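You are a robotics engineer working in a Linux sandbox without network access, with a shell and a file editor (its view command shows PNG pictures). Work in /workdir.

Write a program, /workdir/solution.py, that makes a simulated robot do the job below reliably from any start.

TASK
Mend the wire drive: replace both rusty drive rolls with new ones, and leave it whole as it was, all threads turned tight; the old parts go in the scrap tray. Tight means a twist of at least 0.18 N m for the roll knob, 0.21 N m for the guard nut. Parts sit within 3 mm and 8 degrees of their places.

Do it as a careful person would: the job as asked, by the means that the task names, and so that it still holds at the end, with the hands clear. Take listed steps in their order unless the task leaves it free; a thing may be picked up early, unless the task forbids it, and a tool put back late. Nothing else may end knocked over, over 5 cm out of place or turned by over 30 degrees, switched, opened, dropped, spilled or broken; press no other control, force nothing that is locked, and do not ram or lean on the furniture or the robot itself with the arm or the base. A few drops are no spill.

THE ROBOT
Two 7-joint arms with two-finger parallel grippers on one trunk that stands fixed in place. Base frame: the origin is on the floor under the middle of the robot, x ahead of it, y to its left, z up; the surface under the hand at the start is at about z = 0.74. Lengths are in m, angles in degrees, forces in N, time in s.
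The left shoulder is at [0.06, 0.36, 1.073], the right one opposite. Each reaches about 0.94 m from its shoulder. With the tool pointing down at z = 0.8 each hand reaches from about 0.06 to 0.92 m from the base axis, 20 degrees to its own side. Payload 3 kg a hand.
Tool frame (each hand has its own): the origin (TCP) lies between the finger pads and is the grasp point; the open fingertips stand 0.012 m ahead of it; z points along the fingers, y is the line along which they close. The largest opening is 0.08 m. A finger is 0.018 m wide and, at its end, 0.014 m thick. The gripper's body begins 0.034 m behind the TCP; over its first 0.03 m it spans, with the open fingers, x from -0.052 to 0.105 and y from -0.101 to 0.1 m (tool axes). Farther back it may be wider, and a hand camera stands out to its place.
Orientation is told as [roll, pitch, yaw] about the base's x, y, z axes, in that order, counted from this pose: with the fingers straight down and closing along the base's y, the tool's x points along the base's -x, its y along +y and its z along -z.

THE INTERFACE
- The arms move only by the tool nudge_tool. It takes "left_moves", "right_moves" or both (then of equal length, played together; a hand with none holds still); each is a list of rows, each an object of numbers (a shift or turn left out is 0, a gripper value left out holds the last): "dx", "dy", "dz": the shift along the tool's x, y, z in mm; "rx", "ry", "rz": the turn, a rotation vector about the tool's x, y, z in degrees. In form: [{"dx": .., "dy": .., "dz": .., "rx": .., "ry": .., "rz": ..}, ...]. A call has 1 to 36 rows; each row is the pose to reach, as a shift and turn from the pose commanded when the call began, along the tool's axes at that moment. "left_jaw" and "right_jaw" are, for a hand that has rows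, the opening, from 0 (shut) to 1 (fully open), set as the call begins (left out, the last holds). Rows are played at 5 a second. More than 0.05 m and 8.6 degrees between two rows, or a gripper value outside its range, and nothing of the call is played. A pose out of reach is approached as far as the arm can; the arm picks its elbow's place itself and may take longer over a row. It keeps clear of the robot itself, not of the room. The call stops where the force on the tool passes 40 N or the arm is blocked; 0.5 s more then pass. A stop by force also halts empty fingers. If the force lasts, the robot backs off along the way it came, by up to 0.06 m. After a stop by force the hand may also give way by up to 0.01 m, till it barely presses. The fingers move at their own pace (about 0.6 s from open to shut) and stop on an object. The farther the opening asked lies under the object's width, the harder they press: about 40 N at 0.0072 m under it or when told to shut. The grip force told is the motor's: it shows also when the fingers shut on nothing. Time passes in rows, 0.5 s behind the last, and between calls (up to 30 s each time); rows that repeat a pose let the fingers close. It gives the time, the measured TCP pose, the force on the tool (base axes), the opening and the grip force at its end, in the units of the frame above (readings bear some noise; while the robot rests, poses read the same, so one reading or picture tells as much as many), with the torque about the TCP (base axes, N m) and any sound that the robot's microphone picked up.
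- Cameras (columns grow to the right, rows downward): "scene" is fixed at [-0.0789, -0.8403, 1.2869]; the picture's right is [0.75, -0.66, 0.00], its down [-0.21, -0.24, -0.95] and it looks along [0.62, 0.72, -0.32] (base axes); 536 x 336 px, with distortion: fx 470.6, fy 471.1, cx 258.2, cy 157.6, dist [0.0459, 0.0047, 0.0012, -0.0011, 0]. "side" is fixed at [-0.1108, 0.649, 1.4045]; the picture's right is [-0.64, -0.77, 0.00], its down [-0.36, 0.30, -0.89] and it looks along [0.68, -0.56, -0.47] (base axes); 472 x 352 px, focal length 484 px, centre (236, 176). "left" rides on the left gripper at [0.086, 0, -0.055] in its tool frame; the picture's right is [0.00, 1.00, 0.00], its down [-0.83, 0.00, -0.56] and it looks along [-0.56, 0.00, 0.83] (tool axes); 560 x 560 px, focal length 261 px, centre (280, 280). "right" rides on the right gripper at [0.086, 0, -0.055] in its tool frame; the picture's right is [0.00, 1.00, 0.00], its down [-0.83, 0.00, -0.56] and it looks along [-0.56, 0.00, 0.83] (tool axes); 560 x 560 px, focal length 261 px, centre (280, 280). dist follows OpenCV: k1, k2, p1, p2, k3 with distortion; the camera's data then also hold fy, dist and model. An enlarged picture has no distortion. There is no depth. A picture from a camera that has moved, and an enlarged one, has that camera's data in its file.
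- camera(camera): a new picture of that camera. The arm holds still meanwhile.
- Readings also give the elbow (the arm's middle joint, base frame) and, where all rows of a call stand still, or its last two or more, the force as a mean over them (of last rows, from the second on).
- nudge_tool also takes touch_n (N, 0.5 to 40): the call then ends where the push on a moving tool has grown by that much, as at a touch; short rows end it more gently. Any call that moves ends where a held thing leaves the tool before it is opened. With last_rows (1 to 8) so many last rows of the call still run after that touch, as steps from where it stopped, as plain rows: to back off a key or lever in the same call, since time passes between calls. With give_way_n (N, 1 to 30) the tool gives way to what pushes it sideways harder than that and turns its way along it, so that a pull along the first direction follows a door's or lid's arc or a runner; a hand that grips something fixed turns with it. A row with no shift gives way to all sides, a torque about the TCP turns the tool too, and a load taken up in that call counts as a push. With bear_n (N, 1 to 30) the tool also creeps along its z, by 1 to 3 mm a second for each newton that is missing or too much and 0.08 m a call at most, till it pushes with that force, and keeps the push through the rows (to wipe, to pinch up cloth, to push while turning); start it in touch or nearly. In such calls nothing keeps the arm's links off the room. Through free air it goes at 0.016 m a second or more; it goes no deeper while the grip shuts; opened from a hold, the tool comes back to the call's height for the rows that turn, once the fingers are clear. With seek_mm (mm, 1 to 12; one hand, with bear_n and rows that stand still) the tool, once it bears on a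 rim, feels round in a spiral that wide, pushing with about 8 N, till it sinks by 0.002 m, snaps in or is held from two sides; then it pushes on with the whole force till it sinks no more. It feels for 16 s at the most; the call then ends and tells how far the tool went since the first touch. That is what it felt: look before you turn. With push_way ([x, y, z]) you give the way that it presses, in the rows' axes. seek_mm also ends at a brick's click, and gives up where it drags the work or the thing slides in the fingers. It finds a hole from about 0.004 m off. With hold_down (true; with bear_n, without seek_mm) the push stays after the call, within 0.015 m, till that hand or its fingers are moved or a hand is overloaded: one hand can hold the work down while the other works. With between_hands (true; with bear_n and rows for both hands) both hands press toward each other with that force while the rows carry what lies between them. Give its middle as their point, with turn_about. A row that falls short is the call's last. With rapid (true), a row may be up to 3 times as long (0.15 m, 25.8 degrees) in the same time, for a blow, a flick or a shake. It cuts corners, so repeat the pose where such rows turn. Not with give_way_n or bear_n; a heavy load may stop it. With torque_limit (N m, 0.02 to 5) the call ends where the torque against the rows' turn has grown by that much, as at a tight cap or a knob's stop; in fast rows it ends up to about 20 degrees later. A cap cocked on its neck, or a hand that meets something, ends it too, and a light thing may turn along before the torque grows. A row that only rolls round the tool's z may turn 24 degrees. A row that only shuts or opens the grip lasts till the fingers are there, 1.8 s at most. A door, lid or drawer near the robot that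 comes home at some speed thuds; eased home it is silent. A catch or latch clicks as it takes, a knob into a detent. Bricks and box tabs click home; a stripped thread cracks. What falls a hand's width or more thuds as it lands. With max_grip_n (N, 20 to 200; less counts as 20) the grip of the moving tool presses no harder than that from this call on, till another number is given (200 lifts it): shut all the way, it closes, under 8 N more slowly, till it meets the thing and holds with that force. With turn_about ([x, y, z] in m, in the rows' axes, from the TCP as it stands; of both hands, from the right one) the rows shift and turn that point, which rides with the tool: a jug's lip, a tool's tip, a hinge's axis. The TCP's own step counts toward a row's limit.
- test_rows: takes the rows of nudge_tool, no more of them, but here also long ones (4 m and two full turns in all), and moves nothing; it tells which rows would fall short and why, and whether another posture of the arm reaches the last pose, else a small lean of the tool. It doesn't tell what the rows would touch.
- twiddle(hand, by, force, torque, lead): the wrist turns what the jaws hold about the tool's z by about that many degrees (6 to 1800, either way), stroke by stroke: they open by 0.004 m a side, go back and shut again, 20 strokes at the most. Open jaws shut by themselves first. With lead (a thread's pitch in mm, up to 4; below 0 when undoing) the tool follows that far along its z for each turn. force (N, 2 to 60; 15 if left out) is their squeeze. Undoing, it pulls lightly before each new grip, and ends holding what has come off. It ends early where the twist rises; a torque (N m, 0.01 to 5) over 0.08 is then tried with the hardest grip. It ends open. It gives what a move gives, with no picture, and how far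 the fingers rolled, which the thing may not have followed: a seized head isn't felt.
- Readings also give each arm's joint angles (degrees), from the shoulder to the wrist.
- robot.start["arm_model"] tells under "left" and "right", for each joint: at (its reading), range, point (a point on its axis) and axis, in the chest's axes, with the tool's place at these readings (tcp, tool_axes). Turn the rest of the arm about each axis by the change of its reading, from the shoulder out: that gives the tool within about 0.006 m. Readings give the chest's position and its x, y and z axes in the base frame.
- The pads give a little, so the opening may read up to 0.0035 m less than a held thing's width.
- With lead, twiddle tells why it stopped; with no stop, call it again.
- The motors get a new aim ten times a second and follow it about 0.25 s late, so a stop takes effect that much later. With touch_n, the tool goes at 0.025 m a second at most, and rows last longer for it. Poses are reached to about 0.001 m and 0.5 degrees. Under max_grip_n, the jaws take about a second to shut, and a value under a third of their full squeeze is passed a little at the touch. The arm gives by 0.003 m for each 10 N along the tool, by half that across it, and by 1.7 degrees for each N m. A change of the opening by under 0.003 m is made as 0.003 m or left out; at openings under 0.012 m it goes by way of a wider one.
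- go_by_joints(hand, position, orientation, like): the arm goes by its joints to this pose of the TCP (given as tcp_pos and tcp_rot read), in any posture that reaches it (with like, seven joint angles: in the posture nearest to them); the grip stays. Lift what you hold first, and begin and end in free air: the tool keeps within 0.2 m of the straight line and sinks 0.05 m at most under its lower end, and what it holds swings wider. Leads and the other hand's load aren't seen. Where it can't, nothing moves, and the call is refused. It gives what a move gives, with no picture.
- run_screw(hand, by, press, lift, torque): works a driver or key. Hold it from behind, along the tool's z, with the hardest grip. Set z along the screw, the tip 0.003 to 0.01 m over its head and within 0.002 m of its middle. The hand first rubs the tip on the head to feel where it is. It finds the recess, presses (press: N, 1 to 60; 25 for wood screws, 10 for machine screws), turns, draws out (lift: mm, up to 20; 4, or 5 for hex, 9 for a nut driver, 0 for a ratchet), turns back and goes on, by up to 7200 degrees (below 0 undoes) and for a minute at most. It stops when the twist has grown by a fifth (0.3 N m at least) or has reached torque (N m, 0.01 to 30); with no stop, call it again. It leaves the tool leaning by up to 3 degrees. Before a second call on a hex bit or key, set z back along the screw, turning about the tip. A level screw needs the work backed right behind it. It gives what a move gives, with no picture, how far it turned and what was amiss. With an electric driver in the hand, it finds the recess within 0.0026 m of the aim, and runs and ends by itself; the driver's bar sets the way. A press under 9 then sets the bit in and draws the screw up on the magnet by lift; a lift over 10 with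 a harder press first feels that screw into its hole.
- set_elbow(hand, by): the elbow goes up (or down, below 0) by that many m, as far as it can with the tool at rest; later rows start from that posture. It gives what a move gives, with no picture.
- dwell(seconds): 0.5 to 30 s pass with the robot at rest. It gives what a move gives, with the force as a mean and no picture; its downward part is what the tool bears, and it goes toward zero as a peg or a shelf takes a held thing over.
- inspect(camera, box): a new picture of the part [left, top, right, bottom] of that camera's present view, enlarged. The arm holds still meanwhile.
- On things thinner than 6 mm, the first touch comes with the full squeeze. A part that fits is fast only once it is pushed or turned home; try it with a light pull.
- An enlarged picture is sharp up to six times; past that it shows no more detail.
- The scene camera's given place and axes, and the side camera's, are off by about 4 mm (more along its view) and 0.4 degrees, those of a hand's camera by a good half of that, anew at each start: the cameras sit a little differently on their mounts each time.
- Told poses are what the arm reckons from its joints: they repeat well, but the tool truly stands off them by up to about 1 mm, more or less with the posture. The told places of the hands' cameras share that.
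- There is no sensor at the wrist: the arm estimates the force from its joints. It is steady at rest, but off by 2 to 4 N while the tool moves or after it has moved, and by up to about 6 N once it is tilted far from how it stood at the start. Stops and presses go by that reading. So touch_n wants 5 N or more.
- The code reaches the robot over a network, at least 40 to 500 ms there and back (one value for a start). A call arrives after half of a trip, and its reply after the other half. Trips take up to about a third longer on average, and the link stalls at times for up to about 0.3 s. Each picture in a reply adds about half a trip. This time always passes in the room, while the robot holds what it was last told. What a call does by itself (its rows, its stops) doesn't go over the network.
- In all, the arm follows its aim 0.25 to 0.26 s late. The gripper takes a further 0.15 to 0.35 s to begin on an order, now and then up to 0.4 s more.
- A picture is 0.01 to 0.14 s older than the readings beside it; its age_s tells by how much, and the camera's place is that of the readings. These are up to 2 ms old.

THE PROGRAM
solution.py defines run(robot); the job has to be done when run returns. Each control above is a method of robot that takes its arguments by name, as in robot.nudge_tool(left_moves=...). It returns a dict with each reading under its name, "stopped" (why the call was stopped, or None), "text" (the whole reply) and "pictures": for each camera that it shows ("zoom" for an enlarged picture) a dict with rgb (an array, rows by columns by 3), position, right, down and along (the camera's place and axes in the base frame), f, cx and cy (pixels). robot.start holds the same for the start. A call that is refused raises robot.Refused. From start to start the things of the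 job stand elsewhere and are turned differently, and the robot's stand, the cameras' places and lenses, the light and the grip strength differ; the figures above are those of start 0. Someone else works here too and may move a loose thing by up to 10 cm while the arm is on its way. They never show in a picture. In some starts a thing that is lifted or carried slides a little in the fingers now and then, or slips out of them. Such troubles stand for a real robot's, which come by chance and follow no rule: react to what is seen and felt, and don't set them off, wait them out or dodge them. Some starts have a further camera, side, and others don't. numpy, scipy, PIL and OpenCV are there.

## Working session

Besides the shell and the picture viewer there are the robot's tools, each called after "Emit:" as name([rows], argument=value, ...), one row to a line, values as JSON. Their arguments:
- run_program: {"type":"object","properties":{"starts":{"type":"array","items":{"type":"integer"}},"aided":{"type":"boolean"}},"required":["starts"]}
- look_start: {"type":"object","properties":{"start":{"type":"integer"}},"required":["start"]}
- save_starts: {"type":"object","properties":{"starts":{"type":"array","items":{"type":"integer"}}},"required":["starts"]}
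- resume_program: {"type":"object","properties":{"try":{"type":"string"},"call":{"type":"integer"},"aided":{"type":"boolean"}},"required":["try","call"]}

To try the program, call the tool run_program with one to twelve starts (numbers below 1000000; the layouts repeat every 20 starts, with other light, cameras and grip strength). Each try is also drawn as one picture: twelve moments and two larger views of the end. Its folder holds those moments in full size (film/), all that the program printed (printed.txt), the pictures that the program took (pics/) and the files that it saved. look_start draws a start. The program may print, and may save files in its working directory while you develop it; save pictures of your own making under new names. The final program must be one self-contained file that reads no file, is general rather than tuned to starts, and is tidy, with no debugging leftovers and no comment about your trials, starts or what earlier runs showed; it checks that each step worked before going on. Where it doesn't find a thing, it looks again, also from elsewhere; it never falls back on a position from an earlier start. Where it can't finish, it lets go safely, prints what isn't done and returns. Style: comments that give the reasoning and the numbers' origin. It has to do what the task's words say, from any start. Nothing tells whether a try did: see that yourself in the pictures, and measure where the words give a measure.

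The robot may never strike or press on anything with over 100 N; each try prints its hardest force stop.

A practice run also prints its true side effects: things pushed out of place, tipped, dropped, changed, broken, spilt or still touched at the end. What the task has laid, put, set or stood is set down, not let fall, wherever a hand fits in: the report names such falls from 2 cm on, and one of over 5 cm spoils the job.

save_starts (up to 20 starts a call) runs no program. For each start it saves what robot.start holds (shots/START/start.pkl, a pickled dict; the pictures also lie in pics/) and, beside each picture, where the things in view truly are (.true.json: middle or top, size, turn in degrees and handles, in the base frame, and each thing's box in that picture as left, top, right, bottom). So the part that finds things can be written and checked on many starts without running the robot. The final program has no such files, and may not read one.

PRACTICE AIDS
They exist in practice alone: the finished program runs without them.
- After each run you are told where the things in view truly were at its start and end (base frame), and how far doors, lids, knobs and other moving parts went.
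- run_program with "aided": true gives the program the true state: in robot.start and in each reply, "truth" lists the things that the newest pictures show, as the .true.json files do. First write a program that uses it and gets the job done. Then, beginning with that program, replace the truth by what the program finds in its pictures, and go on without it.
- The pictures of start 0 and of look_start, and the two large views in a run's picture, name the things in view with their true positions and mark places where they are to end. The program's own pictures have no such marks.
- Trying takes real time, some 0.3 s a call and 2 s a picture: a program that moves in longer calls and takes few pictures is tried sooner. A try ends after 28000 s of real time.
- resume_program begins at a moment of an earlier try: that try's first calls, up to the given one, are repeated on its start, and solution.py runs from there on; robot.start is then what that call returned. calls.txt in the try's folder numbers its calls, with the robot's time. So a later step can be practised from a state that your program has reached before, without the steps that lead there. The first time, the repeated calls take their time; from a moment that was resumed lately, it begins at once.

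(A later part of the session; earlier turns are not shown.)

View /workdir/v/scene.png

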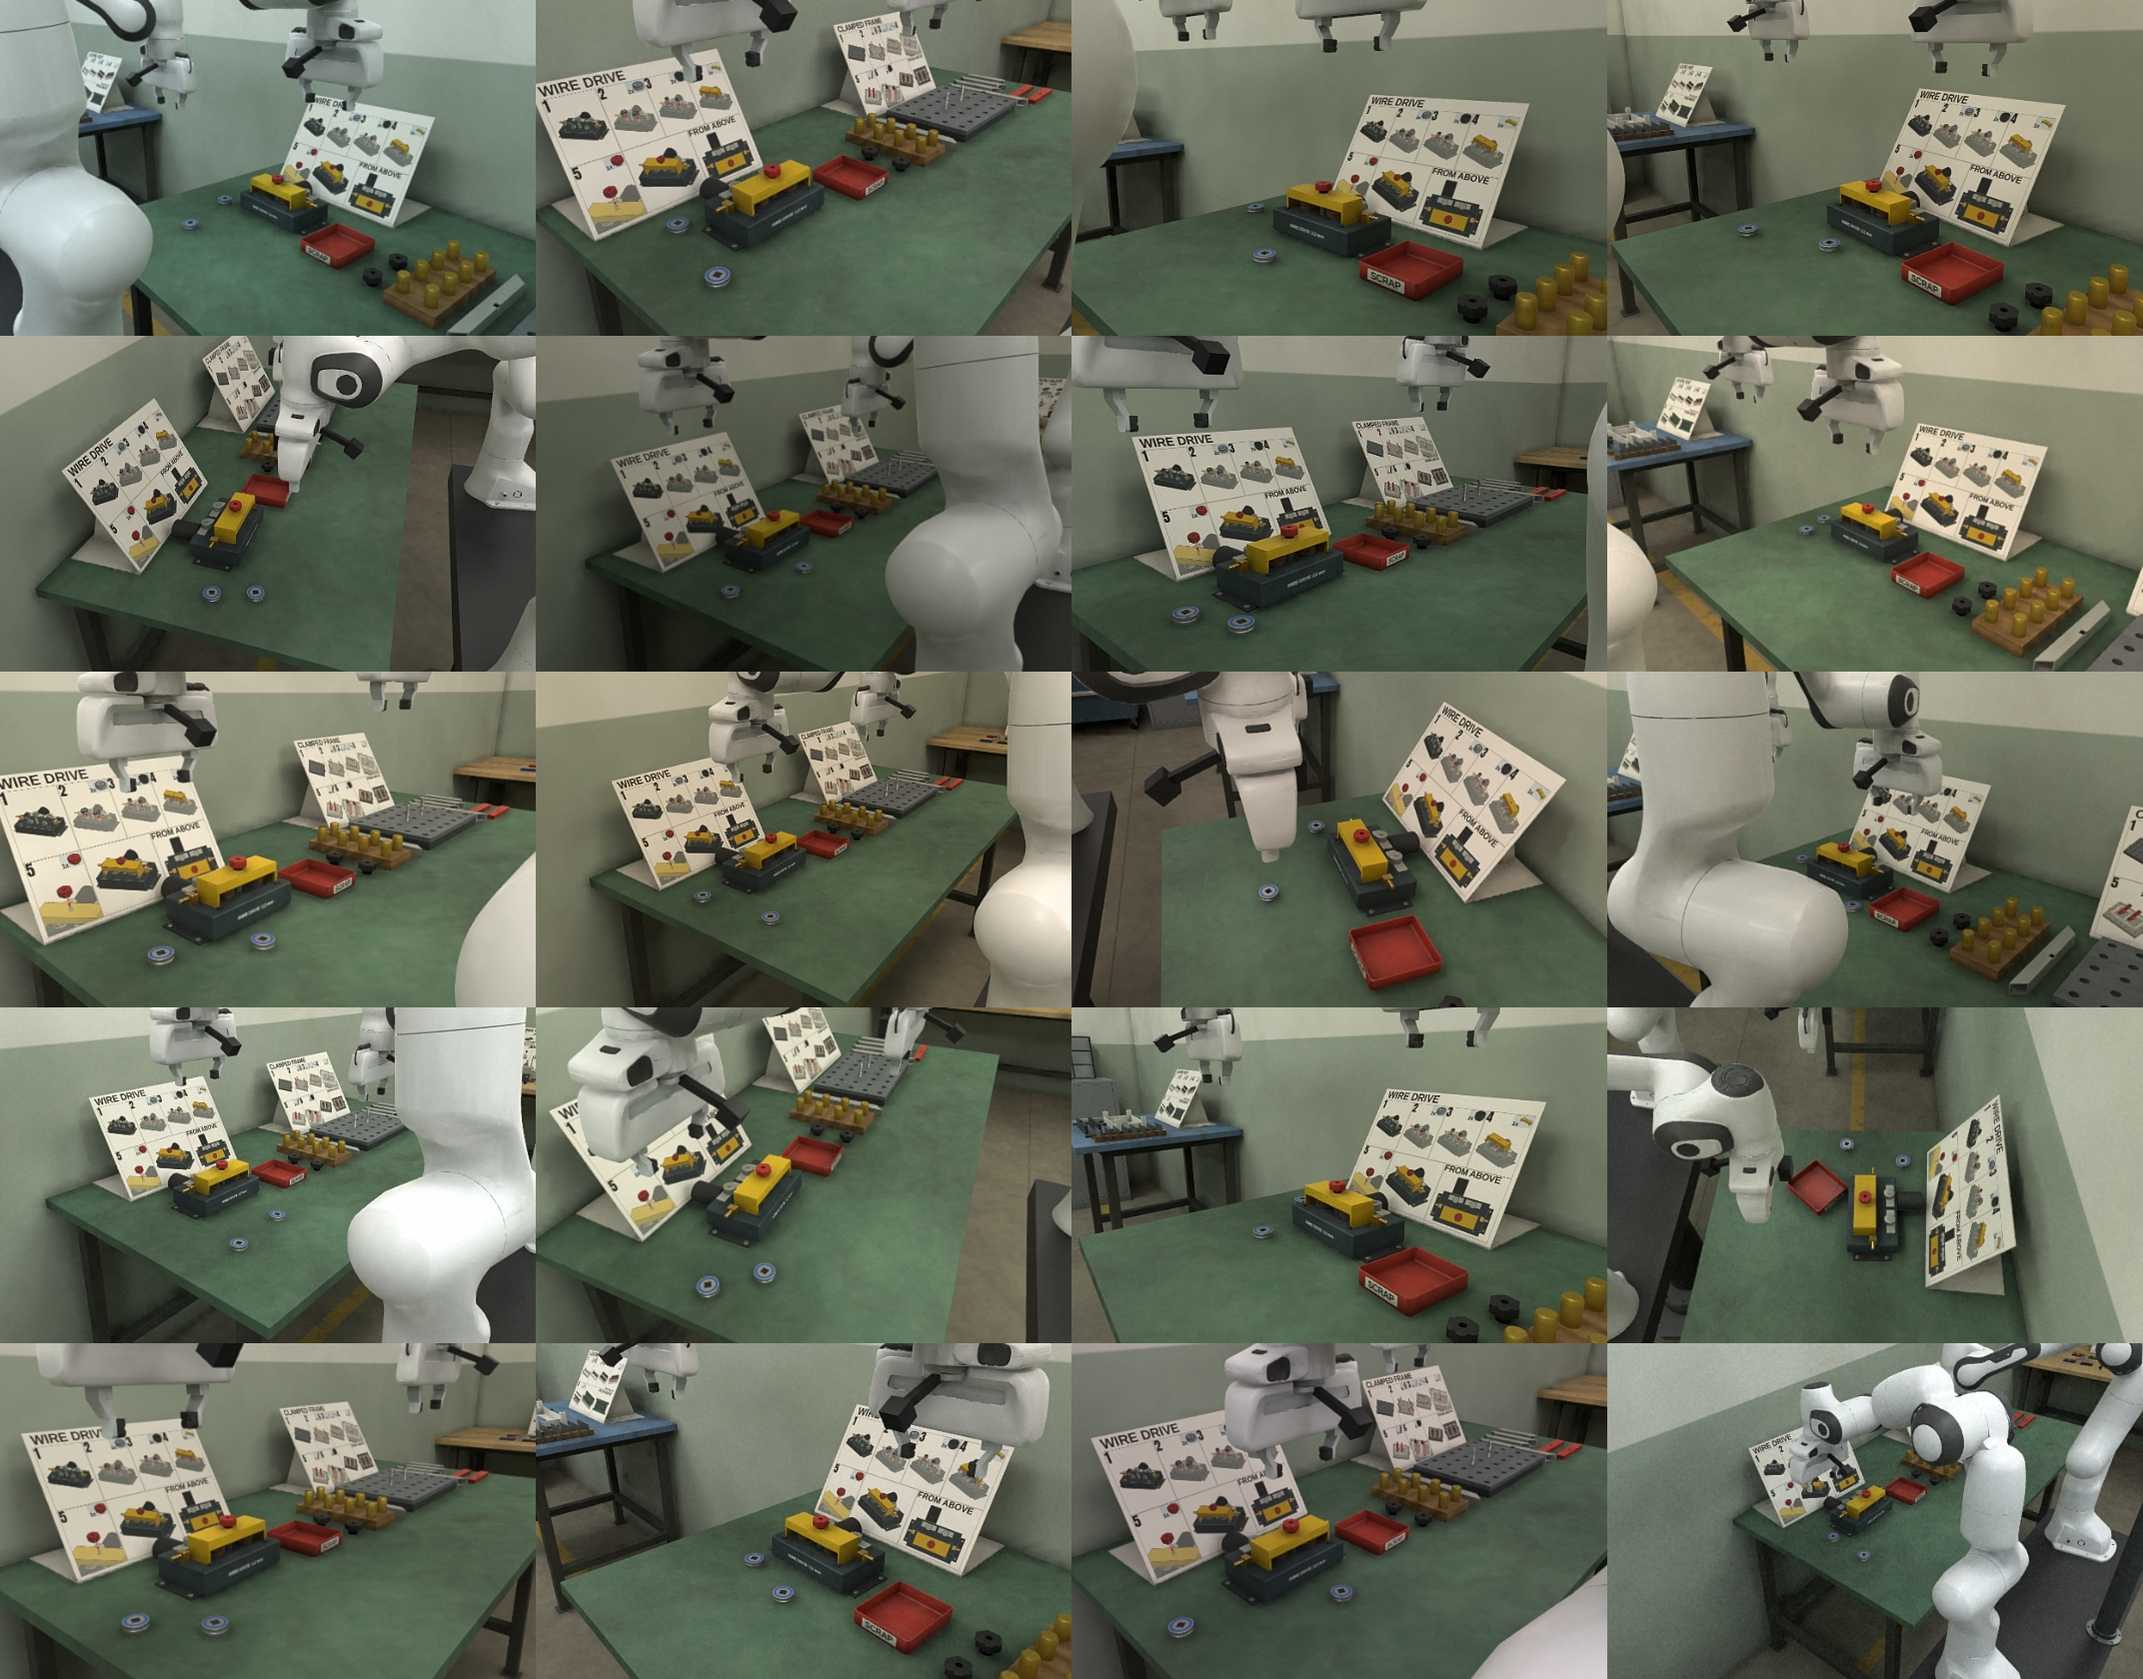

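```bash
cd /workdir; cat > dev/base.py <<'E'
import numpy as np, cv2, time
from scipy.spatial.transform import Rotation as Rot
R0=np.diag([-1.,1,-1])
def rmat(rpy): return Rot.from_euler('xyz',rpy,degrees=True).as_matrix()@R0
class Arm:
    def __init__(s,robot,side):
        s.r=robot; s.side=side; s.last=robot.start
        s.p=np.array(robot.start[side+'_tcp_pos'],float); s.R=rmat(robot.start[side+'_tcp_rot'])
    def meas(s):
        return np.array(s.last[s.side+'_tcp_pos']),rmat(s.last[s.side+'_tcp_rot'])
    def sync(s): s.p,s.R=s.meas()
    def go(s,p,rpy=None,jaw=None,step=0.04,astep=8,hold=0,**kw):
        p=np.array(p,float); R=s.R if rpy is None else rmat(rpy)
        d=s.R.T@(p-s.p); rv=Rot.from_matrix(s.R.T@R).as_rotvec(degrees=True)
        n=max(1,int(np.ceil(max(np.linalg.norm(d)/step,np.linalg.norm(rv)/astep))))
        rows=[dict(zip(['dx','dy','dz','rx','ry','rz'],map(float,np.r_[d*1000*k/n,rv*k/n]))) for k in range(1,n+1)]
        rows+=[rows[-1]]*hold
        a={s.side+'_moves':rows}
        if jaw is not None: a[s.side+'_jaw']=jaw
        s.last=s.r.nudge_tool(**a,**kw)
        s.p,s.R=p,R
        if s.last['stopped']: s.sync()
        s.show('go')
        return s.last
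    def show(s,t):
        L=s.last;h=s.side
        print(t,L['clock'],L[h+'_tcp_pos'],L[h+'_tcp_rot'],'F',L[h+'_wrist_force'],'T',L[h+'_wrist_torque'],'o',L[h+'_opening'],L[h+'_grasp_force'],L['stopped'],flush=True)
E
cat dev/base.py > solution.py; cat >> solution.py <<'E'
def run(robot):
    L=Arm(robot,'left'); Rr=Arm(robot,'right')
    Rr.go([0.45,-0.45,1.12])
    r=L.go([0.62,-0.005,1.05],[0,-25,0])
    print(r['text']); print(r.keys(), r['pictures'].keys())
    robot.camera(camera='left')
    r=robot.inspect(camera='left',box=[140,140,420,420])
    print(r['text']); print({k:v for k,v in r['pictures']['zoom'].items() if k!='rgb'},r['pictures']['zoom']['rgb'].shape)
    L.go([0.68,-0.005,0.92],[0,0,0])
    robot.camera(camera='left')
    L.go([0.62,-0.005,0.84],[0,-25,0])
    robot.camera(camera='left')
    robot.inspect(camera='left',box=[140,140,420,420])
    L.go([0.716,-0.005,0.93],[0,0,0])
    robot.camera(camera='left')
    robot.inspect(camera='left',box=[140,140,420,420])
    L.go([0.70,-0.005,1.0],[0,-30,0])
    robot.camera(camera='left')
    robot.inspect(camera='left',box=[80,180,280,380])
    robot.inspect(camera='left',box=[280,180,480,380])
E
```

```text
(no output)
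```

Emit:
run_program(starts=[0], aided=true)

```text
start 0: the program ran to its end; ended at 12 s after 16 calls; force stops 0; side effects: none; picture: runs/002_start0/film.png
truly, at the start (base frame, m): new drive roll middle [0.665, 0.159, 0.747], turned -159.0 degrees; new drive roll middle [0.504, 0.092, 0.747], turned 149.0 degrees; roll guard middle [0.716, -0.005, 0.812], turned -90.0 degrees; guard nut middle [0.716, -0.005, 0.844], turned -90.0 degrees; rusty drive roll middle [0.716, 0.034, 0.803], turned -90.0 degrees; rusty drive roll middle [0.716, -0.044, 0.803], turned -90.0 degrees; scrap tray top [0.696, -0.23, 0.744], turned -90.0 degrees; star knob middle [0.646, -0.363, 0.753], turned -90.0 degrees; stop pin middle [0.638, -0.436, 0.775], turned -90.0 degrees; stop pin middle [0.7, -0.436, 0.775], turned -90.0 degrees; scrap tray middle [0.696, -0.23, 0.755], turned -90.0 degrees; star knob middle [0.736, -0.363, 0.753], turned -90.0 degrees; stop pin middle [0.638, -0.494, 0.775], turned -90.0 degrees; stop pin middle [0.762, -0.436, 0.775], turned -90.0 degrees; stop pin middle [0.7, -0.494, 0.775], turned -90.0 degrees; stop pin middle [0.762, -0.494, 0.775], turned -90.0 degrees
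truly, at the end (base frame, m): new drive roll middle [0.665, 0.159, 0.747], turned -159.0 degrees; new drive roll middle [0.504, 0.092, 0.747], turned 149.0 degrees; roll guard middle [0.716, -0.005, 0.812], turned -90.0 degrees; guard nut middle [0.716, -0.005, 0.844], turned -90.0 degrees; rusty drive roll middle [0.716, 0.034, 0.803], turned -90.0 degrees; rusty drive roll middle [0.716, -0.044, 0.803], turned -90.0 degrees; scrap tray top [0.696, -0.23, 0.744], turned -90.0 degrees; wire drive leaflet middle [0.981, -0.037, 0.873], turned -89.0 degrees; scrap tray middle [0.696, -0.23, 0.755], turned -90.0 degrees; stop pin middle [0.638, -0.436, 0.775], turned -90.0 degrees; stop pin middle [0.638, -0.494, 0.775], turned -90.0 degrees; star knob middle [0.646, -0.363, 0.753], turned -90.0 degrees; stop pin middle [0.7, -0.436, 0.775], turned -90.0 degrees; stop pin middle [0.7, -0.494, 0.775], turned -90.0 degrees; star knob middle [0.736, -0.363, 0.753], turned -90.0 degrees
go 2.5 [0.4507, -0.4495, 1.1198] [0.0, 0.0, 0.0] F [-0.4, 0.9, 2.0] T [-0.11, -0.16, -0.06] o 0.08 0.0 None
go 4.3 [0.6205, -0.0052, 1.0498] [0.0, -24.8, 0.2] F [-2.5, -0.7, 3.7] T [0.0, -0.21, 0.1] o 0.08 0.0 None
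clock: 4.3
left_tcp_pos: [0.6205, -0.0052, 1.0498]
left_tcp_rot: [0.0, -24.8, 0.2]
left_wrist_force: [-2.5, -0.7, 3.7]
left_wrist_torque: [0.0, -0.21, 0.1]
left_opening: 0.08
left_grasp_force: 0.0
left_joint angles: [24.9, 13.6, 10.8, 110.5, -27.1, 38.5, 53.9]
left_elbow: [0.1921, 0.2819, 1.361]
right_tcp_pos: [0.4506, -0.4494, 1.1198]
right_tcp_rot: [0.0, 0.0, 0.0]
right_wrist_force: [1.2, 2.1, 2.4]
right_wrist_torque: [-0.16, 0.23, 0.03]
right_opening: 0.08
right_grasp_force: 0.0
right_joint angles: [-3.3, -28.2, -8.4, 139.3, -4.3, 68.6, -9.2]
right_elbow: [-0.0178, -0.368, 1.3901]
left joints allow a turn about the tool's z of: [270.0, -70.0]
chest position: [-0.0, 0.0002, 1.0731]
chest axes: [[1.0, 0.0, 0.0], [0.0, 1.0, -0.0002], [0.0, 0.0002, 1.0]]
dict_keys(['stopped', 'text', 'clock', 'left_tcp_pos', 'left_tcp_rot', 'left_wrist_force', 'left_wrist_torque', 'left_opening', 'left_grasp_force', 'left_joint angles', 'left_elbow', 'right_tcp_pos', 'right_tcp_rot', 'right_wrist_force', 'right_wrist_torque', 'right_opening', 'right_grasp_force', 'right_joint angles', 'right_elbow', "left joints allow a turn about the tool's z of", 'chest position', 'chest axes', 'truth', 'pictures']) dict_keys([])
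2.00 times; it has an f, cx and cy of its own
{'position': array([ 0.5198, -0.0052,  1.0633]), 'right': array([-7.e-04,  1.e+00, -5.e-04]), 'down': array([5.128e-01, 8.000e-04, 8.585e-01]), 'along': array([ 8.585e-01,  4.000e-04, -5.128e-01]), 'f': 522.0, 'cx': 280.0, 'cy': 280.0, 'age_s': 0.068} (560, 560, 3)
go 6.2 [0.6799, -0.0048, 0.9195] [0.0, 0.0, -0.1] F [-2.1, -1.1, 0.8] T [0.02, -0.28, -0.07] o 0.08 0.0 None
go 7.7 [0.6201, -0.0045, 0.84] [-0.2, -25.1, 0.4] F [-1.7, -2.5, 3.0] T [0.11, -0.01, 0.03] o 0.08 0.1 None
go 9.6 [0.7156, -0.0044, 0.9301] [0.1, 0.3, 0.0] F [-0.5, -0.4, -0.4] T [-0.11, -0.07, 0.08] o 0.08 0.0 None
go 11.3 [0.6999, -0.0043, 0.9993] [-0.2, -29.9, 0.4] F [-0.7, -0.8, 1.6] T [-0.07, 0.02, -0.06] o 0.08 0.0 None
```

```bash
cd /workdir; ls runs/002_start0 runs/002_start0/pics; cat runs/002_start0/calls.txt; cat > dev/mont.py <<'E'
import sys
from PIL import Image, ImageDraw
out=sys.argv[1]; cols=int(sys.argv[2]); sz=int(sys.argv[3]); fs=sys.argv[4:]
rows=(len(fs)+cols-1)//cols
W=Image.new('RGB',(cols*sz,rows*sz))
for i,f in enumerate(fs):
    im=Image.open(f).convert('RGB'); k=sz/max(im.size); im=im.resize((int(im.width*k),int(im.height*k)),Image.LANCZOS)
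    ImageDraw.Draw(im).text((3,3),f[-32:],fill=(255,0,255))
    W.paste(im,((i%cols)*sz,(i//cols)*sz))
W.save(out)
E
python3 dev/mont.py v/m.png 3 560 $(ls runs/002_start0/pics/*.png | grep -v 000_)
```

```text
runs/002_start0:
calls.txt
film
film.png
pics
printed.txt
solution.py

runs/002_start0/pics:
000_left.json
000_left.png
000_right.json
000_right.png
000_scene.json
000_scene.png
000_side.json
000_side.png
003_left.json
003_left.png
004_zoom.json
004_zoom.png
007_left.json
007_left.png
009_left.json
009_left.png
010_zoom.json
010_zoom.png
012_left.json
012_left.png
013_zoom.json
013_zoom.png
016_left.json
016_left.png
017_zoom.json
017_zoom.png
018_zoom.json
018_zoom.png
1 2.5 s nudge_tool
2 4.3 s nudge_tool
3 4.4 s camera
4 4.6 s inspect
5 6.2 s nudge_tool
6 6.3 s camera
7 7.7 s nudge_tool
8 7.8 s camera
9 7.9 s inspect
10 9.6 s nudge_tool
11 9.7 s camera
12 9.9 s inspect
13 11.3 s nudge_tool
14 11.4 s camera
15 11.6 s inspect
16 11.7 s inspect
```

View /workdir/v/m.png

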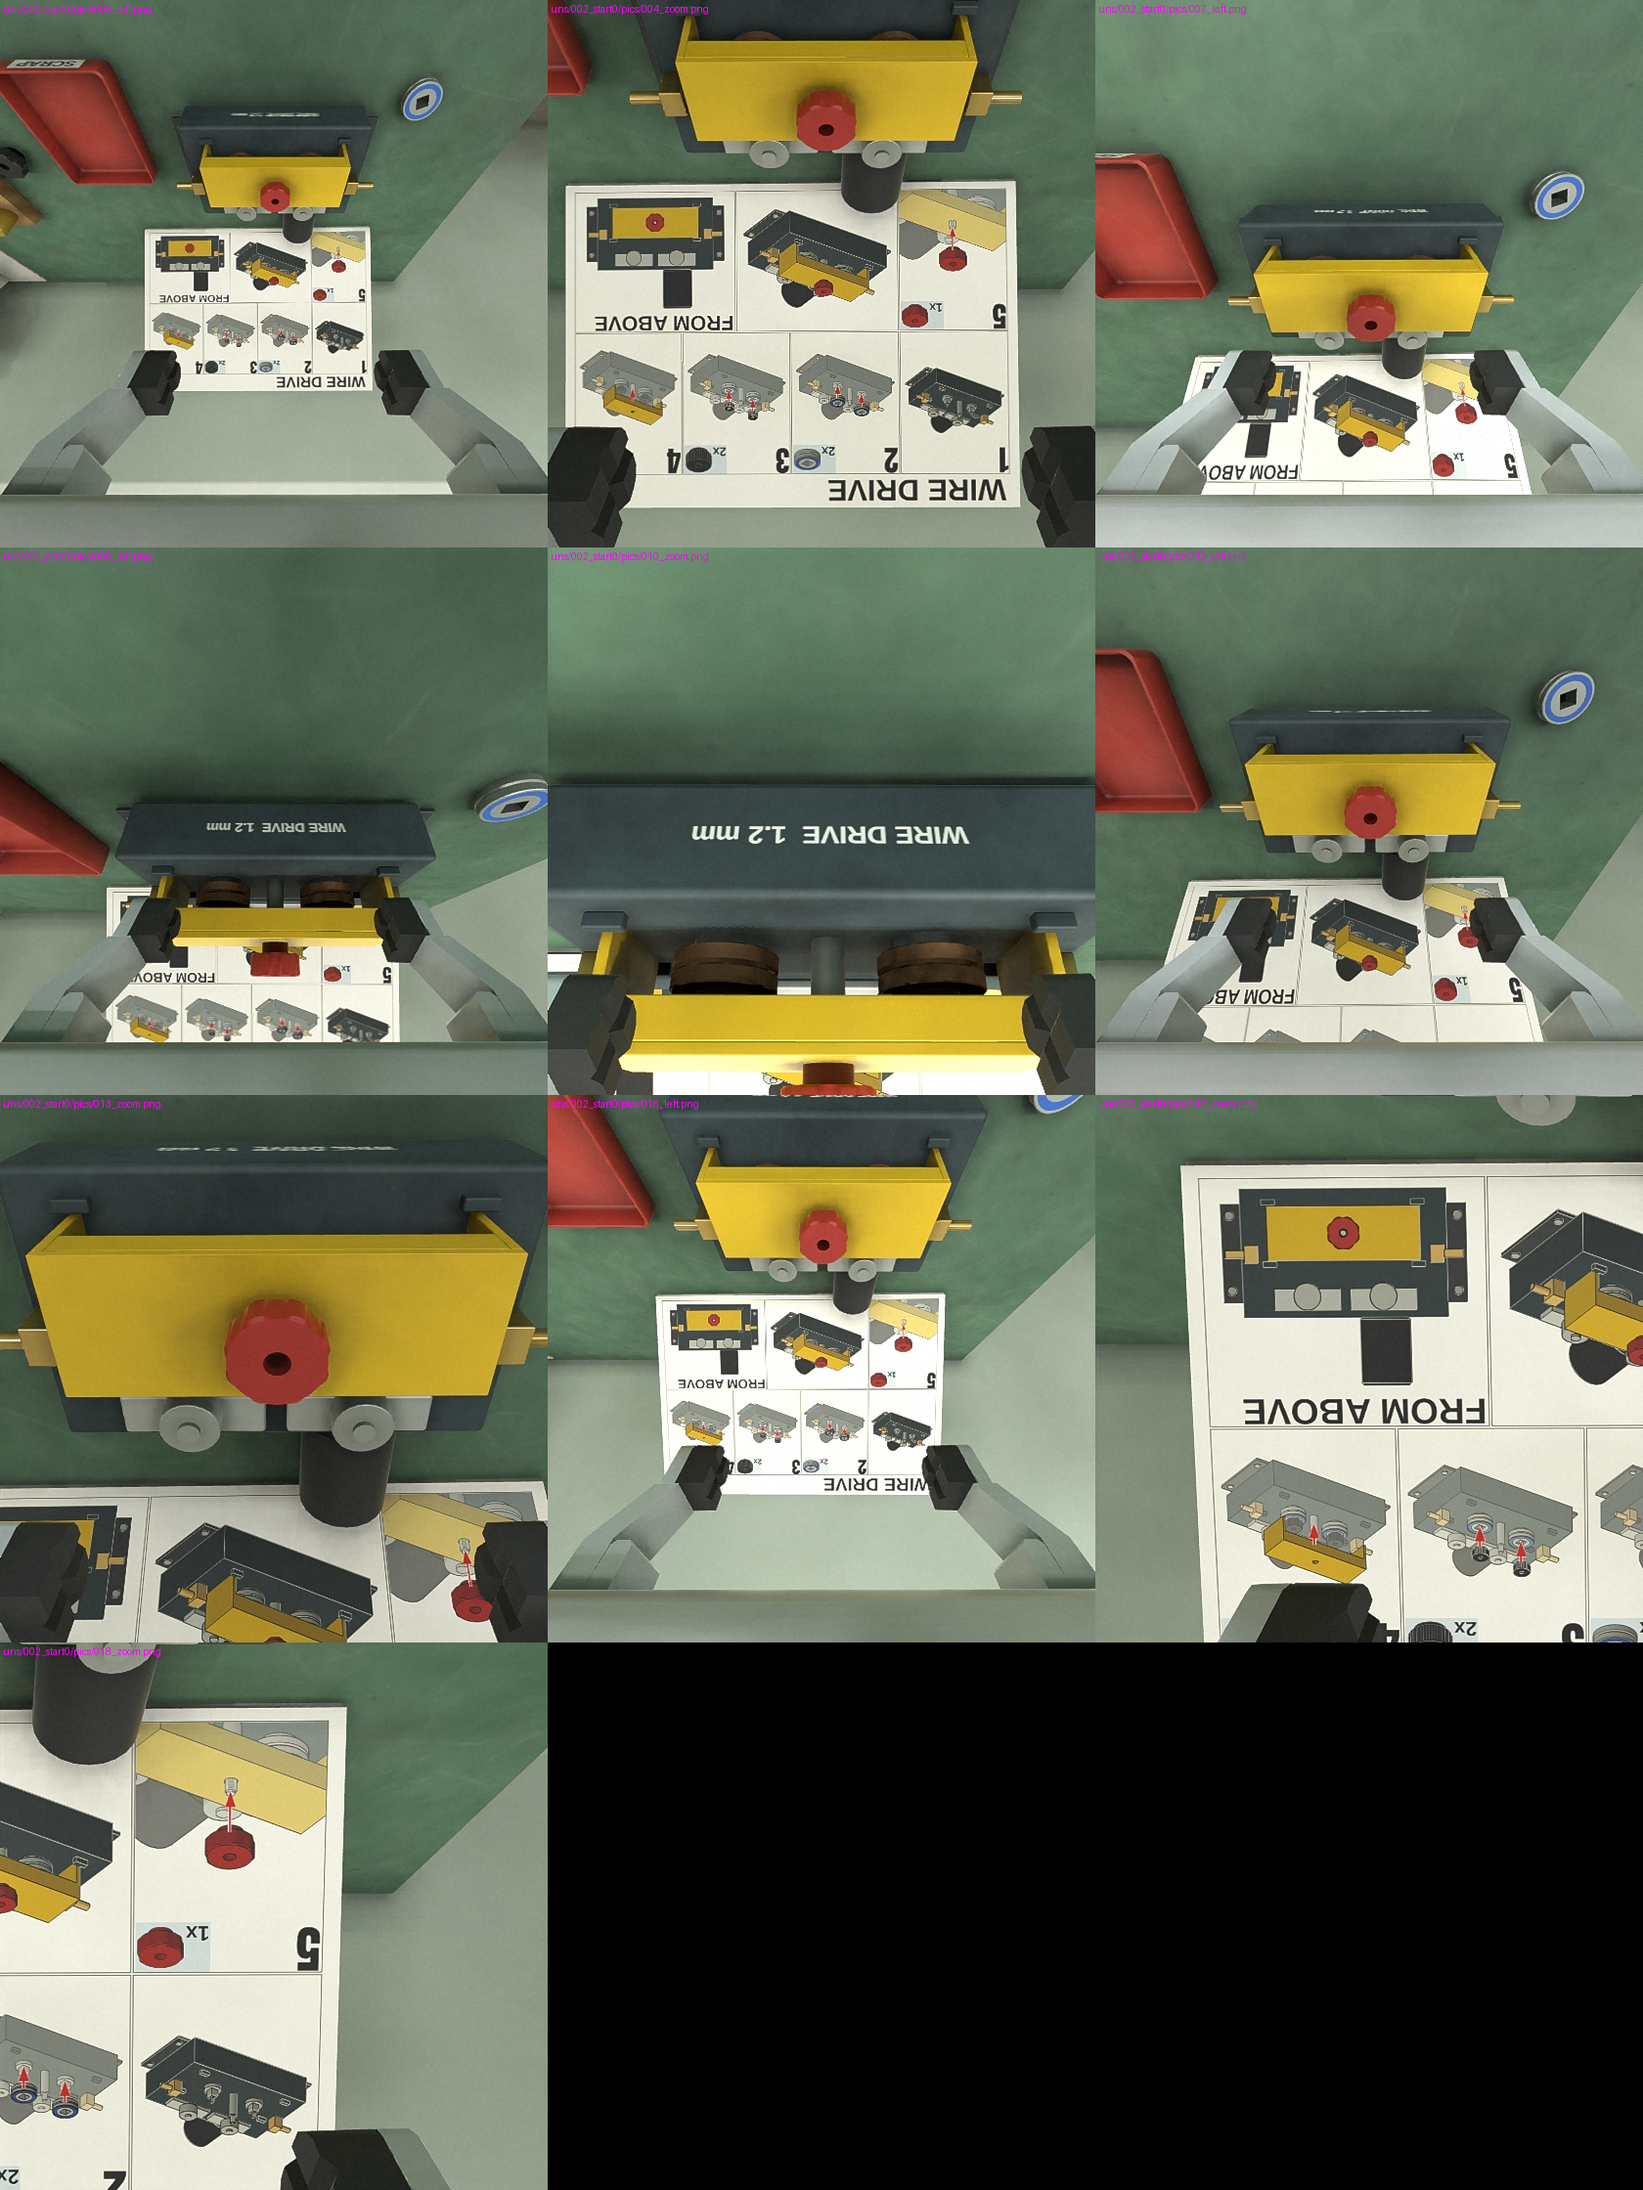

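```bash
cd /workdir; cat >> dev/base.py <<'E'
    def tw(s,**k):
        s.last=s.r.twiddle(hand=s.side,**k); s.sync(); s.show('tw %s'%k)
        print('   ',[l for l in s.last['text'].split('\n') if not any(l.startswith(w) for w in ['left_','right_','chest','clock'])])
        return s.last
    def pic(s,box=None):
        r=s.r.camera(camera=s.side) if box is None else s.r.inspect(camera=s.side,box=box)
        for t in r.get('truth',[]):
            if any(w in t['name'] for w in ['roll','guard']): print('      ',{k:v for k,v in t.items() if k!='box'})
        return r
E
cat dev/base.py > solution.py; cat >> solution.py <<'E'
def run(robot):
    L=Arm(robot,'left'); Rr=Arm(robot,'right')
    Rr.go([0.45,-0.45,1.12])
    L.go([0.716,-0.005,0.90],[0,0,0],jaw=0.6)
    L.go([0.716,-0.005,0.851],step=0.01)
    L.pic()
    L.tw(by=-360,force=30,lead=-1.25)
    L.pic()
    L.tw(by=-1800,force=20,lead=-1.25)
    L.pic()
E
```

```text
(no output)
```

Emit:
run_program(starts=[0], aided=true)

```text
start 0: the program ran to its end; ended at 105 s after 8 calls; force stops 0; side effects: none; picture: runs/003_start0/film.png
truly, at the start (base frame, m): new drive roll middle [0.665, 0.159, 0.747], turned -159.0 degrees; new drive roll middle [0.504, 0.092, 0.747], turned 149.0 degrees; roll guard middle [0.716, -0.005, 0.812], turned -90.0 degrees; guard nut middle [0.716, -0.005, 0.844], turned -90.0 degrees; rusty drive roll middle [0.716, 0.034, 0.803], turned -90.0 degrees; rusty drive roll middle [0.716, -0.044, 0.803], turned -90.0 degrees; scrap tray top [0.696, -0.23, 0.744], turned -90.0 degrees; star knob middle [0.646, -0.363, 0.753], turned -90.0 degrees; stop pin middle [0.638, -0.436, 0.775], turned -90.0 degrees; stop pin middle [0.7, -0.436,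 0.775], turned -90.0 degrees; scrap tray middle [0.696, -0.23, 0.755], turned -90.0 degrees; star knob middle [0.736, -0.363, 0.753], turned -90.0 degrees; stop pin middle [0.638, -0.494, 0.775], turned -90.0 degrees; stop pin middle [0.762, -0.436, 0.775], turned -90.0 degrees; stop pin middle [0.7, -0.494, 0.775], turned -90.0 degrees; stop pin middle [0.762, -0.494, 0.775], turned -90.0 degrees
truly, at the end (base frame, m): new drive roll middle [0.665, 0.159, 0.747], turned -159.0 degrees; new drive roll middle [0.504, 0.092, 0.747], turned 149.0 degrees; roll guard middle [0.716, -0.005, 0.812], turned -90.0 degrees; guard nut middle [0.716, -0.005, 0.848], turned -10.0 degrees; rusty drive roll middle [0.716, 0.034, 0.803], turned -90.0 degrees; rusty drive roll middle [0.716, -0.044, 0.803], turned -90.0 degrees; scrap tray top [0.696, -0.23, 0.744], turned -90.0 degrees; scrap tray middle [0.696, -0.23, 0.755], turned -90.0 degrees; wire drive leaflet middle [0.981, -0.037, 0.873], turned -89.0 degrees; star knob middle [0.736, -0.363, 0.753], turned -90.0 degrees; star knob middle [0.646, -0.363, 0.753], turned -90.0 degrees; stop pin middle [0.638, -0.436, 0.775], turned -90.0 degrees; stop pin middle [0.638, -0.494, 0.775], turned -90.0 degrees; stop pin middle [0.7, -0.436, 0.775], turned -90.0 degrees; stop pin middle [0.7, -0.494, 0.775], turned -90.0 degrees; stop pin middle [0.762, -0.436, 0.775], turned -90.0 degrees
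name': 'rusty drive roll', 'centre': [0.716, 0.034, 0.803], 'size': [0.04, 0.04, 0.014], 'yaw': -90.0, 'tilt': 0, 'foot_top_z': [0.796, 0.81]}
       {'name': 'rusty drive roll', 'centre': [0.716, -0.044, 0.803], 'size': [0.04, 0.04, 0.014], 'yaw': -90.0, 'tilt': 0, 'foot_top_z': [0.796, 0.81]}
tw {'by': -360, 'force': 30, 'lead': -1.25} 41.0 [0.7156, -0.0051, 0.8518] [-0.4, 0.0, 0.3] F [-1.5, -1.3, 0.8] T [0.08, -0.12, -0.23] o 0.0506 0.1 None
    ['fingers rolled: -360.0', 'strokes: 3']
       {'name': 'new drive roll', 'centre': [0.665, 0.159, 0.747], 'size': [0.04, 0.04, 0.014], 'yaw': -159.0, 'tilt': 0, 'foot_top_z': [0.74, 0.754]}
       {'name': 'new drive roll', 'centre': [0.504, 0.092, 0.747], 'size': [0.04, 0.04, 0.014], 'yaw': 149.0, 'tilt': 0, 'foot_top_z': [0.74, 0.754]}
       {'name': 'roll guard', 'centre': [0.716, -0.005, 0.812], 'size': [0.156, 0.055, 0.044], 'yaw': -90.0, 'tilt': 0, 'foot_top_z': [0.79, 0.834]}
       {'name': 'guard nut', 'centre': [0.716, -0.005, 0.845], 'size': [0.033, 0.033, 0.02], 'yaw': -90.0, 'tilt': 0, 'foot_top_z': [0.835, 0.855]}
       {'name': 'rusty drive roll', 'centre': [0.716, 0.034, 0.803], 'size': [0.04, 0.04, 0.014], 'yaw': -90.0, 'tilt': 0, 'foot_top_z': [0.796, 0.81]}
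       {'name': 'rusty drive roll', 'centre': [0.716, -0.044, 0.803], 'size': [0.04, 0.04, 0.014], 'yaw': -90.0, 'tilt': 0, 'foot_top_z': [0.796, 0.81]}
tw {'by': -1800, 'force': 20, 'lead': -1.25} 105.2 [0.7154, -0.0052, 0.8559] [-0.7, 0.4, 80.8] F [-1.1, -0.5, 1.4] T [0.15, -0.09, -0.1] o 0.0509 0.1 None
    ['fingers rolled: -800.0', 'strokes: 5']
       {'name': 'new drive roll', 'centre': [0.665, 0.159, 0.747], 'size': [0.04, 0.04, 0.014], 'yaw': -159.0, 'tilt': 0, 'foot_top_z': [0.74, 0.754]}
       {'name': 'new drive roll', 'centre': [0.504, 0.092, 0.747], 'size': [0.04, 0.04, 0.014], 'yaw': 149.0, 'tilt': 0, 'foot_top_z': [0.74, 0.754]}
       {'name': 'roll guard', 'centre': [0.716, -0.005, 0.812], 'size': [0.156, 0.055, 0.044], 'yaw': -90.0, 'tilt': 0, 'foot_top_z': [0.79, 0.834]}
       {'name': 'guard nut', 'centre': [0.716, -0.005, 0.848], 'size': [0.033, 0.033, 0.02], 'yaw': -10.0, 'tilt': 0, 'foot_top_z': [0.838, 0.858]}
       {'name': 'rusty drive roll', 'centre': [0.716, 0.034, 0.803], 'size': [0.04, 0.04, 0.014], 'yaw': -90.0, 'tilt': 0, 'foot_top_z': [0.796, 0.81]}
       {'name': 'rusty drive roll', 'centre': [0.716, -0.044, 0.803], 'size': [0.04, 0.04, 0.014], 'yaw': -90.0, 'tilt': 0, 'foot_top_z': [0.796, 0.81]}
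```

```bash
cd /workdir; cat runs/003_start0/calls.txt; cat dev/base.py > solution.py; cat >> solution.py <<'E'
def run(robot):
    L=Arm(robot,'left'); Rr=Arm(robot,'right')
    for i in range(4):
        r=L.tw(by=-1800,force=20,lead=-1.25)
        print(r['text'])
        L.pic()
        if r['left_opening']<0.04: break
E
```

```text
1 2.5 s nudge_tool
2 4.8 s nudge_tool
3 6.4 s nudge_tool
4 6.5 s camera
5 41.0 s twiddle
6 41.1 s camera
7 105.2 s twiddle
8 105.3 s camera
```

Emit:
resume_program(try="003_start0", call=8, aided=true)

```text
start 0: the program ran to its end; ended at 202 s after 4 calls; force stops 0; side effects: wd nut is still touched; picture: runs/004_start0/film.png
truly, at the start (base frame, m): new drive roll middle [0.665, 0.159, 0.747], turned -159.0 degrees; new drive roll middle [0.504, 0.092, 0.747], turned 149.0 degrees; roll guard middle [0.716, -0.005, 0.812], turned -90.0 degrees; guard nut middle [0.716, -0.005, 0.844], turned -90.0 degrees; rusty drive roll middle [0.716, 0.034, 0.803], turned -90.0 degrees; rusty drive roll middle [0.716, -0.044, 0.803], turned -90.0 degrees; scrap tray top [0.696, -0.23, 0.744], turned -90.0 degrees; star knob middle [0.646, -0.363, 0.753], turned -90.0 degrees; stop pin middle [0.638, -0.436, 0.775], turned -90.0 degrees; stop pin middle [0.7, -0.436, 0.775], turned -90.0 degrees; scrap tray middle [0.696, -0.23, 0.755], turned -90.0 degrees; star knob middle [0.736, -0.363, 0.753], turned -90.0 degrees; stop pin middle [0.638, -0.494, 0.775], turned -90.0 degrees; stop pin middle [0.762, -0.436, 0.775], turned -90.0 degrees; stop pin middle [0.7, -0.494, 0.775], turned -90.0 degrees; stop pin middle [0.762, -0.494, 0.775], turned -90.0 degrees
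truly, at the end (base frame, m): new drive roll middle [0.665, 0.159, 0.747], turned -159.0 degrees; new drive roll middle [0.504, 0.092, 0.747], turned 149.0 degrees; roll guard middle [0.716, -0.005, 0.812], turned -90.0 degrees; guard nut middle [0.717, -0.005, 0.857], turned -10.0 degrees; rusty drive roll middle [0.716, 0.034, 0.803], turned -90.0 degrees; rusty drive roll middle [0.716, -0.044, 0.803], turned -90.0 degrees; scrap tray top [0.696, -0.23, 0.744], turned -90.0 degrees; scrap tray middle [0.696, -0.23, 0.755], turned -90.0 degrees; wire drive leaflet middle [0.981, -0.037, 0.873], turned -89.0 degrees; star knob middle [0.736, -0.363, 0.753], turned -90.0 degrees; star knob middle [0.646, -0.363, 0.753], turned -90.0 degrees; stop pin middle [0.638, -0.436, 0.775], turned -90.0 degrees; stop pin middle [0.638, -0.494, 0.775], turned -90.0 degrees; stop pin middle [0.7, -0.436, 0.775], turned -90.0 degrees; stop pin middle [0.7, -0.494, 0.775], turned -90.0 degrees; stop pin middle [0.762, -0.436, 0.775], turned -90.0 degrees
 'yaw': -90.0, 'tilt': 0, 'foot_top_z': [0.79, 0.834]}
       {'name': 'guard nut', 'centre': [0.716, -0.005, 0.85], 'size': [0.033, 0.033, 0.02], 'yaw': -10.0, 'tilt': 0, 'foot_top_z': [0.84, 0.86]}
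       {'name': 'rusty drive roll', 'centre': [0.716, 0.034, 0.803], 'size': [0.04, 0.04, 0.014], 'yaw': -90.0, 'tilt': 0, 'foot_top_z': [0.796, 0.81]}
       {'name': 'rusty drive roll', 'centre': [0.716, -0.044, 0.803], 'size': [0.04, 0.04, 0.014], 'yaw': -90.0, 'tilt': 0, 'foot_top_z': [0.796, 0.81]}
tw {'by': -1800, 'force': 20, 'lead': -1.25} 202.0 [0.7161, -0.0053, 0.8656] [-0.1, -0.1, 81.4] F [-1.4, -1.6, -0.1] T [0.12, -0.15, -0.26] o 0.0326 19.0 it has come off its thread and is still held
    ['fingers rolled: -360.0', 'strokes: 3', 'stopped: it has come off its thread and is still held']
clock: 202.0
left_tcp_pos: [0.7161, -0.0053, 0.8656]
left_tcp_rot: [-0.1, -0.1, 81.4]
left_wrist_force: [-1.4, -1.6, -0.1]
left_wrist_torque: [0.12, -0.15, -0.26]
left_opening: 0.0326
left_grasp_force: 19.0
left_joint angles: [37.5, 50.9, -12.1, 72.6, 11.0, 57.5, 105.3]
left_elbow: [0.305, 0.1931, 1.2101]
right_tcp_pos: [0.4507, -0.4494, 1.1198]
right_tcp_rot: [0.0, 0.0, 0.0]
right_wrist_force: [-0.3, -0.5, 2.0]
right_wrist_torque: [0.1, -0.02, -0.03]
right_opening: 0.08
right_grasp_force: 0.0
right_joint angles: [-3.3, -28.1, -8.4, 139.3, -4.2, 68.7, -9.2]
right_elbow: [-0.018, -0.3679, 1.3899]
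chest position: [-0.0, 0.0, 1.0731]
chest axes: [[1.0, 0.0, 0.0], [0.0, 1.0, 0.0], [0.0, 0.0, 1.0]]
fingers rolled: -360.0
strokes: 3
stopped: it has come off its thread and is still held
       {'name': 'new drive roll', 'centre': [0.665, 0.159, 0.747], 'size': [0.04, 0.04, 0.014], 'yaw': -159.0, 'tilt': 0, 'foot_top_z': [0.74, 0.754]}
       {'name': 'new drive roll', 'centre': [0.504, 0.092, 0.747], 'size': [0.04, 0.04, 0.014], 'yaw': 149.0, 'tilt': 0, 'foot_top_z': [0.74, 0.754]}
       {'name': 'roll guard', 'centre': [0.716, -0.005, 0.812], 'size': [0.156, 0.055, 0.044], 'yaw': -90.0, 'tilt': 0, 'foot_top_z': [0.79, 0.834]}
       {'name': 'guard nut', 'centre': [0.717, -0.005, 0.857], 'size': [0.033, 0.033, 0.02], 'yaw': -10.0, 'tilt': 0, 'foot_top_z': [0.847, 0.867]}
       {'name': 'rusty drive roll', 'centre': [0.716, 0.034, 0.803], 'size': [0.04, 0.04, 0.014], 'yaw': -90.0, 'tilt': 0, 'foot_top_z': [0.796, 0.81]}
       {'name': 'rusty drive roll', 'centre': [0.716, -0.044, 0.803], 'size': [0.04, 0.04, 0.014], 'yaw': -90.0, 'tilt': 0, 'foot_top_z': [0.796, 0.81]}
```

```bash
cd /workdir; cat dev/base.py > solution.py; cat >> solution.py <<'E'
def run(robot):
    L=Arm(robot,'left'); Rr=Arm(robot,'right')
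    L.go([0.716,-0.005,0.90],step=0.01)
    L.pic(); L.pic([190,260,370,440])
    L.go([0.58,0.17,0.90],[0,0,0])
    L.go([0.58,0.17,0.77])
    L.go([0.58,0.17,0.75],touch_n=5,step=0.002)
    L.go(L.p,jaw=0.7,hold=4)
    L.go([0.58,0.17,0.9])
    L.go([0.716,-0.005,0.9],[0,0,90],jaw=1)
    L.pic(); L.pic([190,210,370,390])
    L.go([0.716,-0.005,0.826],step=0.01)
    L.go(L.p,jaw=0.0,hold=5,max_grip_n=25)
    L.pic()
    L.go([0.716,-0.005,0.90],step=0.005)
    L.pic()
    L.go([0.58,-0.02,0.90])
    L.go([0.58,-0.02,0.79])
    L.go([0.58,-0.02,0.77],touch_n=5,step=0.002)
    L.go(L.p,jaw=1,hold=4)
    L.go([0.58,-0.02,0.92])
    L.pic()
    L.go([0.716,-0.005,0.90],[0,0,0])
    L.pic(); L.pic([150,150,410,410])
    L.go([0.716,-0.005,0.90],[0,0,90])
    L.pic(); L.pic([150,150,410,410])
    L.go([0.74,-0.005,0.93],[0,30,0])
    L.pic(); L.pic([150,150,410,410])
E
```

```text
(no output)
```

Emit:
resume_program(try="004_start0", call=12, aided=true)

```text
start 0: the program ran to its end; ended at 244 s after 31 calls; force stops 0; side effects: none; picture: runs/005_start0/film.png
truly, at the start (base frame, m): new drive roll middle [0.665, 0.159, 0.747], turned -159.0 degrees; new drive roll middle [0.504, 0.092, 0.747], turned 149.0 degrees; roll guard middle [0.716, -0.005, 0.812], turned -90.0 degrees; guard nut middle [0.716, -0.005, 0.844], turned -90.0 degrees; rusty drive roll middle [0.716, 0.034, 0.803], turned -90.0 degrees; rusty drive roll middle [0.716, -0.044, 0.803], turned -90.0 degrees; scrap tray top [0.696, -0.23, 0.744], turned -90.0 degrees; star knob middle [0.646, -0.363, 0.753], turned -90.0 degrees; stop pin middle [0.638, -0.436, 0.775], turned -90.0 degrees; stop pin middle [0.7, -0.436, 0.775], turned -90.0 degrees; scrap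 tray middle [0.696, -0.23, 0.755], turned -90.0 degrees; star knob middle [0.736, -0.363, 0.753], turned -90.0 degrees; stop pin middle [0.638, -0.494, 0.775], turned -90.0 degrees; stop pin middle [0.762, -0.436, 0.775], turned -90.0 degrees; stop pin middle [0.7, -0.494, 0.775], turned -90.0 degrees; stop pin middle [0.762, -0.494, 0.775], turned -90.0 degrees
truly, at the end (base frame, m): new drive roll middle [0.665, 0.159, 0.747], turned -159.0 degrees; new drive roll middle [0.504, 0.092, 0.747], turned 149.0 degrees; roll guard middle [0.579, -0.021, 0.762], turned -90.0 degrees; roll knob middle [0.716, 0.034, 0.818], turned -90.0 degrees; roll knob middle [0.716, -0.044, 0.818], turned -90.0 degrees; guard nut middle [0.58, 0.169, 0.75], turned -91.0 degrees; rusty drive roll middle [0.716, 0.034, 0.803], turned -90.0 degrees; rusty drive roll middle [0.716, -0.044, 0.803], turned -90.0 degrees; scrap tray top [0.696, -0.23, 0.744], turned -90.0 degrees; wire drive leaflet middle [0.981, -0.037, 0.873], turned -89.0 degrees; scrap tray middle [0.696, -0.23, 0.755], turned -90.0 degrees; stop pin middle [0.638, -0.436, 0.775], turned -90.0 degrees; stop pin middle [0.638, -0.494, 0.775], turned -90.0 degrees; star knob middle [0.736, -0.363, 0.753], turned -90.0 degrees; star knob middle [0.646, -0.363, 0.753], turned -90.0 degrees; stop pin middle [0.7, -0.436, 0.775], turned -90.0 degrees
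}
go 243.7 [0.7285, -0.0044, 0.9162] [6.2, 16.4, 42.4] F [-1.5, -0.4, -1.4] T [0.08, -0.1, -0.03] o 0.08 0.1 None
       {'name': 'new drive roll', 'centre': [0.665, 0.159, 0.747], 'size': [0.04, 0.04, 0.014], 'yaw': -159.0, 'tilt': 0, 'foot_top_z': [0.74, 0.754]}
       {'name': 'new drive roll', 'centre': [0.504, 0.092, 0.747], 'size': [0.04, 0.04, 0.014], 'yaw': 149.0, 'tilt': 0, 'foot_top_z': [0.74, 0.754]}
       {'name': 'roll guard', 'centre': [0.579, -0.021, 0.762], 'size': [0.156, 0.055, 0.044], 'yaw': -90.0, 'tilt': 0, 'foot_top_z': [0.74, 0.784]}
       {'name': 'roll knob', 'centre': [0.716, 0.034, 0.818], 'size': [0.027, 0.027, 0.016], 'yaw': -90.0, 'tilt': 0, 'foot_top_z': [0.81, 0.826]}
       {'name': 'roll knob', 'centre': [0.716, -0.044, 0.818], 'size': [0.027, 0.027, 0.016], 'yaw': -90.0, 'tilt': 0, 'foot_top_z': [0.81, 0.826]}
       {'name': 'guard nut', 'centre': [0.58, 0.169, 0.75], 'size': [0.033, 0.033, 0.02], 'yaw': -91.0, 'tilt': 0, 'foot_top_z': [0.74, 0.76]}
       {'name': 'rusty drive roll', 'centre': [0.716, 0.034, 0.803], 'size': [0.04, 0.04, 0.014], 'yaw': -90.0, 'tilt': 0, 'foot_top_z': [0.796, 0.81]}
       {'name': 'rusty drive roll', 'centre': [0.716, -0.044, 0.803], 'size': [0.04, 0.04, 0.014], 'yaw': -90.0, 'tilt': 0, 'foot_top_z': [0.796, 0.81]}
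       {'name': 'new drive roll', 'centre': [0.665, 0.159, 0.747], 'size': [0.04, 0.04, 0.014], 'yaw': -159.0, 'tilt': 0, 'foot_top_z': [0.74, 0.754]}
       {'name': 'new drive roll', 'centre': [0.504, 0.092, 0.747], 'size': [0.04, 0.04, 0.014], 'yaw': 149.0, 'tilt': 0, 'foot_top_z': [0.74, 0.754]}
       {'name': 'roll guard', 'centre': [0.579, -0.021, 0.762], 'size': [0.156, 0.055, 0.044], 'yaw': -90.0, 'tilt': 0, 'foot_top_z': [0.74, 0.784]}
       {'name': 'roll knob', 'centre': [0.716, 0.034, 0.818], 'size': [0.027, 0.027, 0.016], 'yaw': -90.0, 'tilt': 0, 'foot_top_z': [0.81, 0.826]}
       {'name': 'roll knob', 'centre': [0.716, -0.044, 0.818], 'size': [0.027, 0.027, 0.016], 'yaw': -90.0, 'tilt': 0, 'foot_top_z': [0.81, 0.826]}
       {'name': 'guard nut', 'centre': [0.58, 0.169, 0.75], 'size': [0.033, 0.033, 0.02], 'yaw': -91.0, 'tilt': 0, 'foot_top_z': [0.74, 0.76]}
       {'name': 'rusty drive roll', 'centre': [0.716, 0.034, 0.803], 'size': [0.04, 0.04, 0.014], 'yaw': -90.0, 'tilt': 0, 'foot_top_z': [0.796, 0.81]}
       {'name': 'rusty drive roll', 'centre': [0.716, -0.044, 0.803], 'size': [0.04, 0.04, 0.014], 'yaw': -90.0, 'tilt': 0, 'foot_top_z': [0.796, 0.81]}
```

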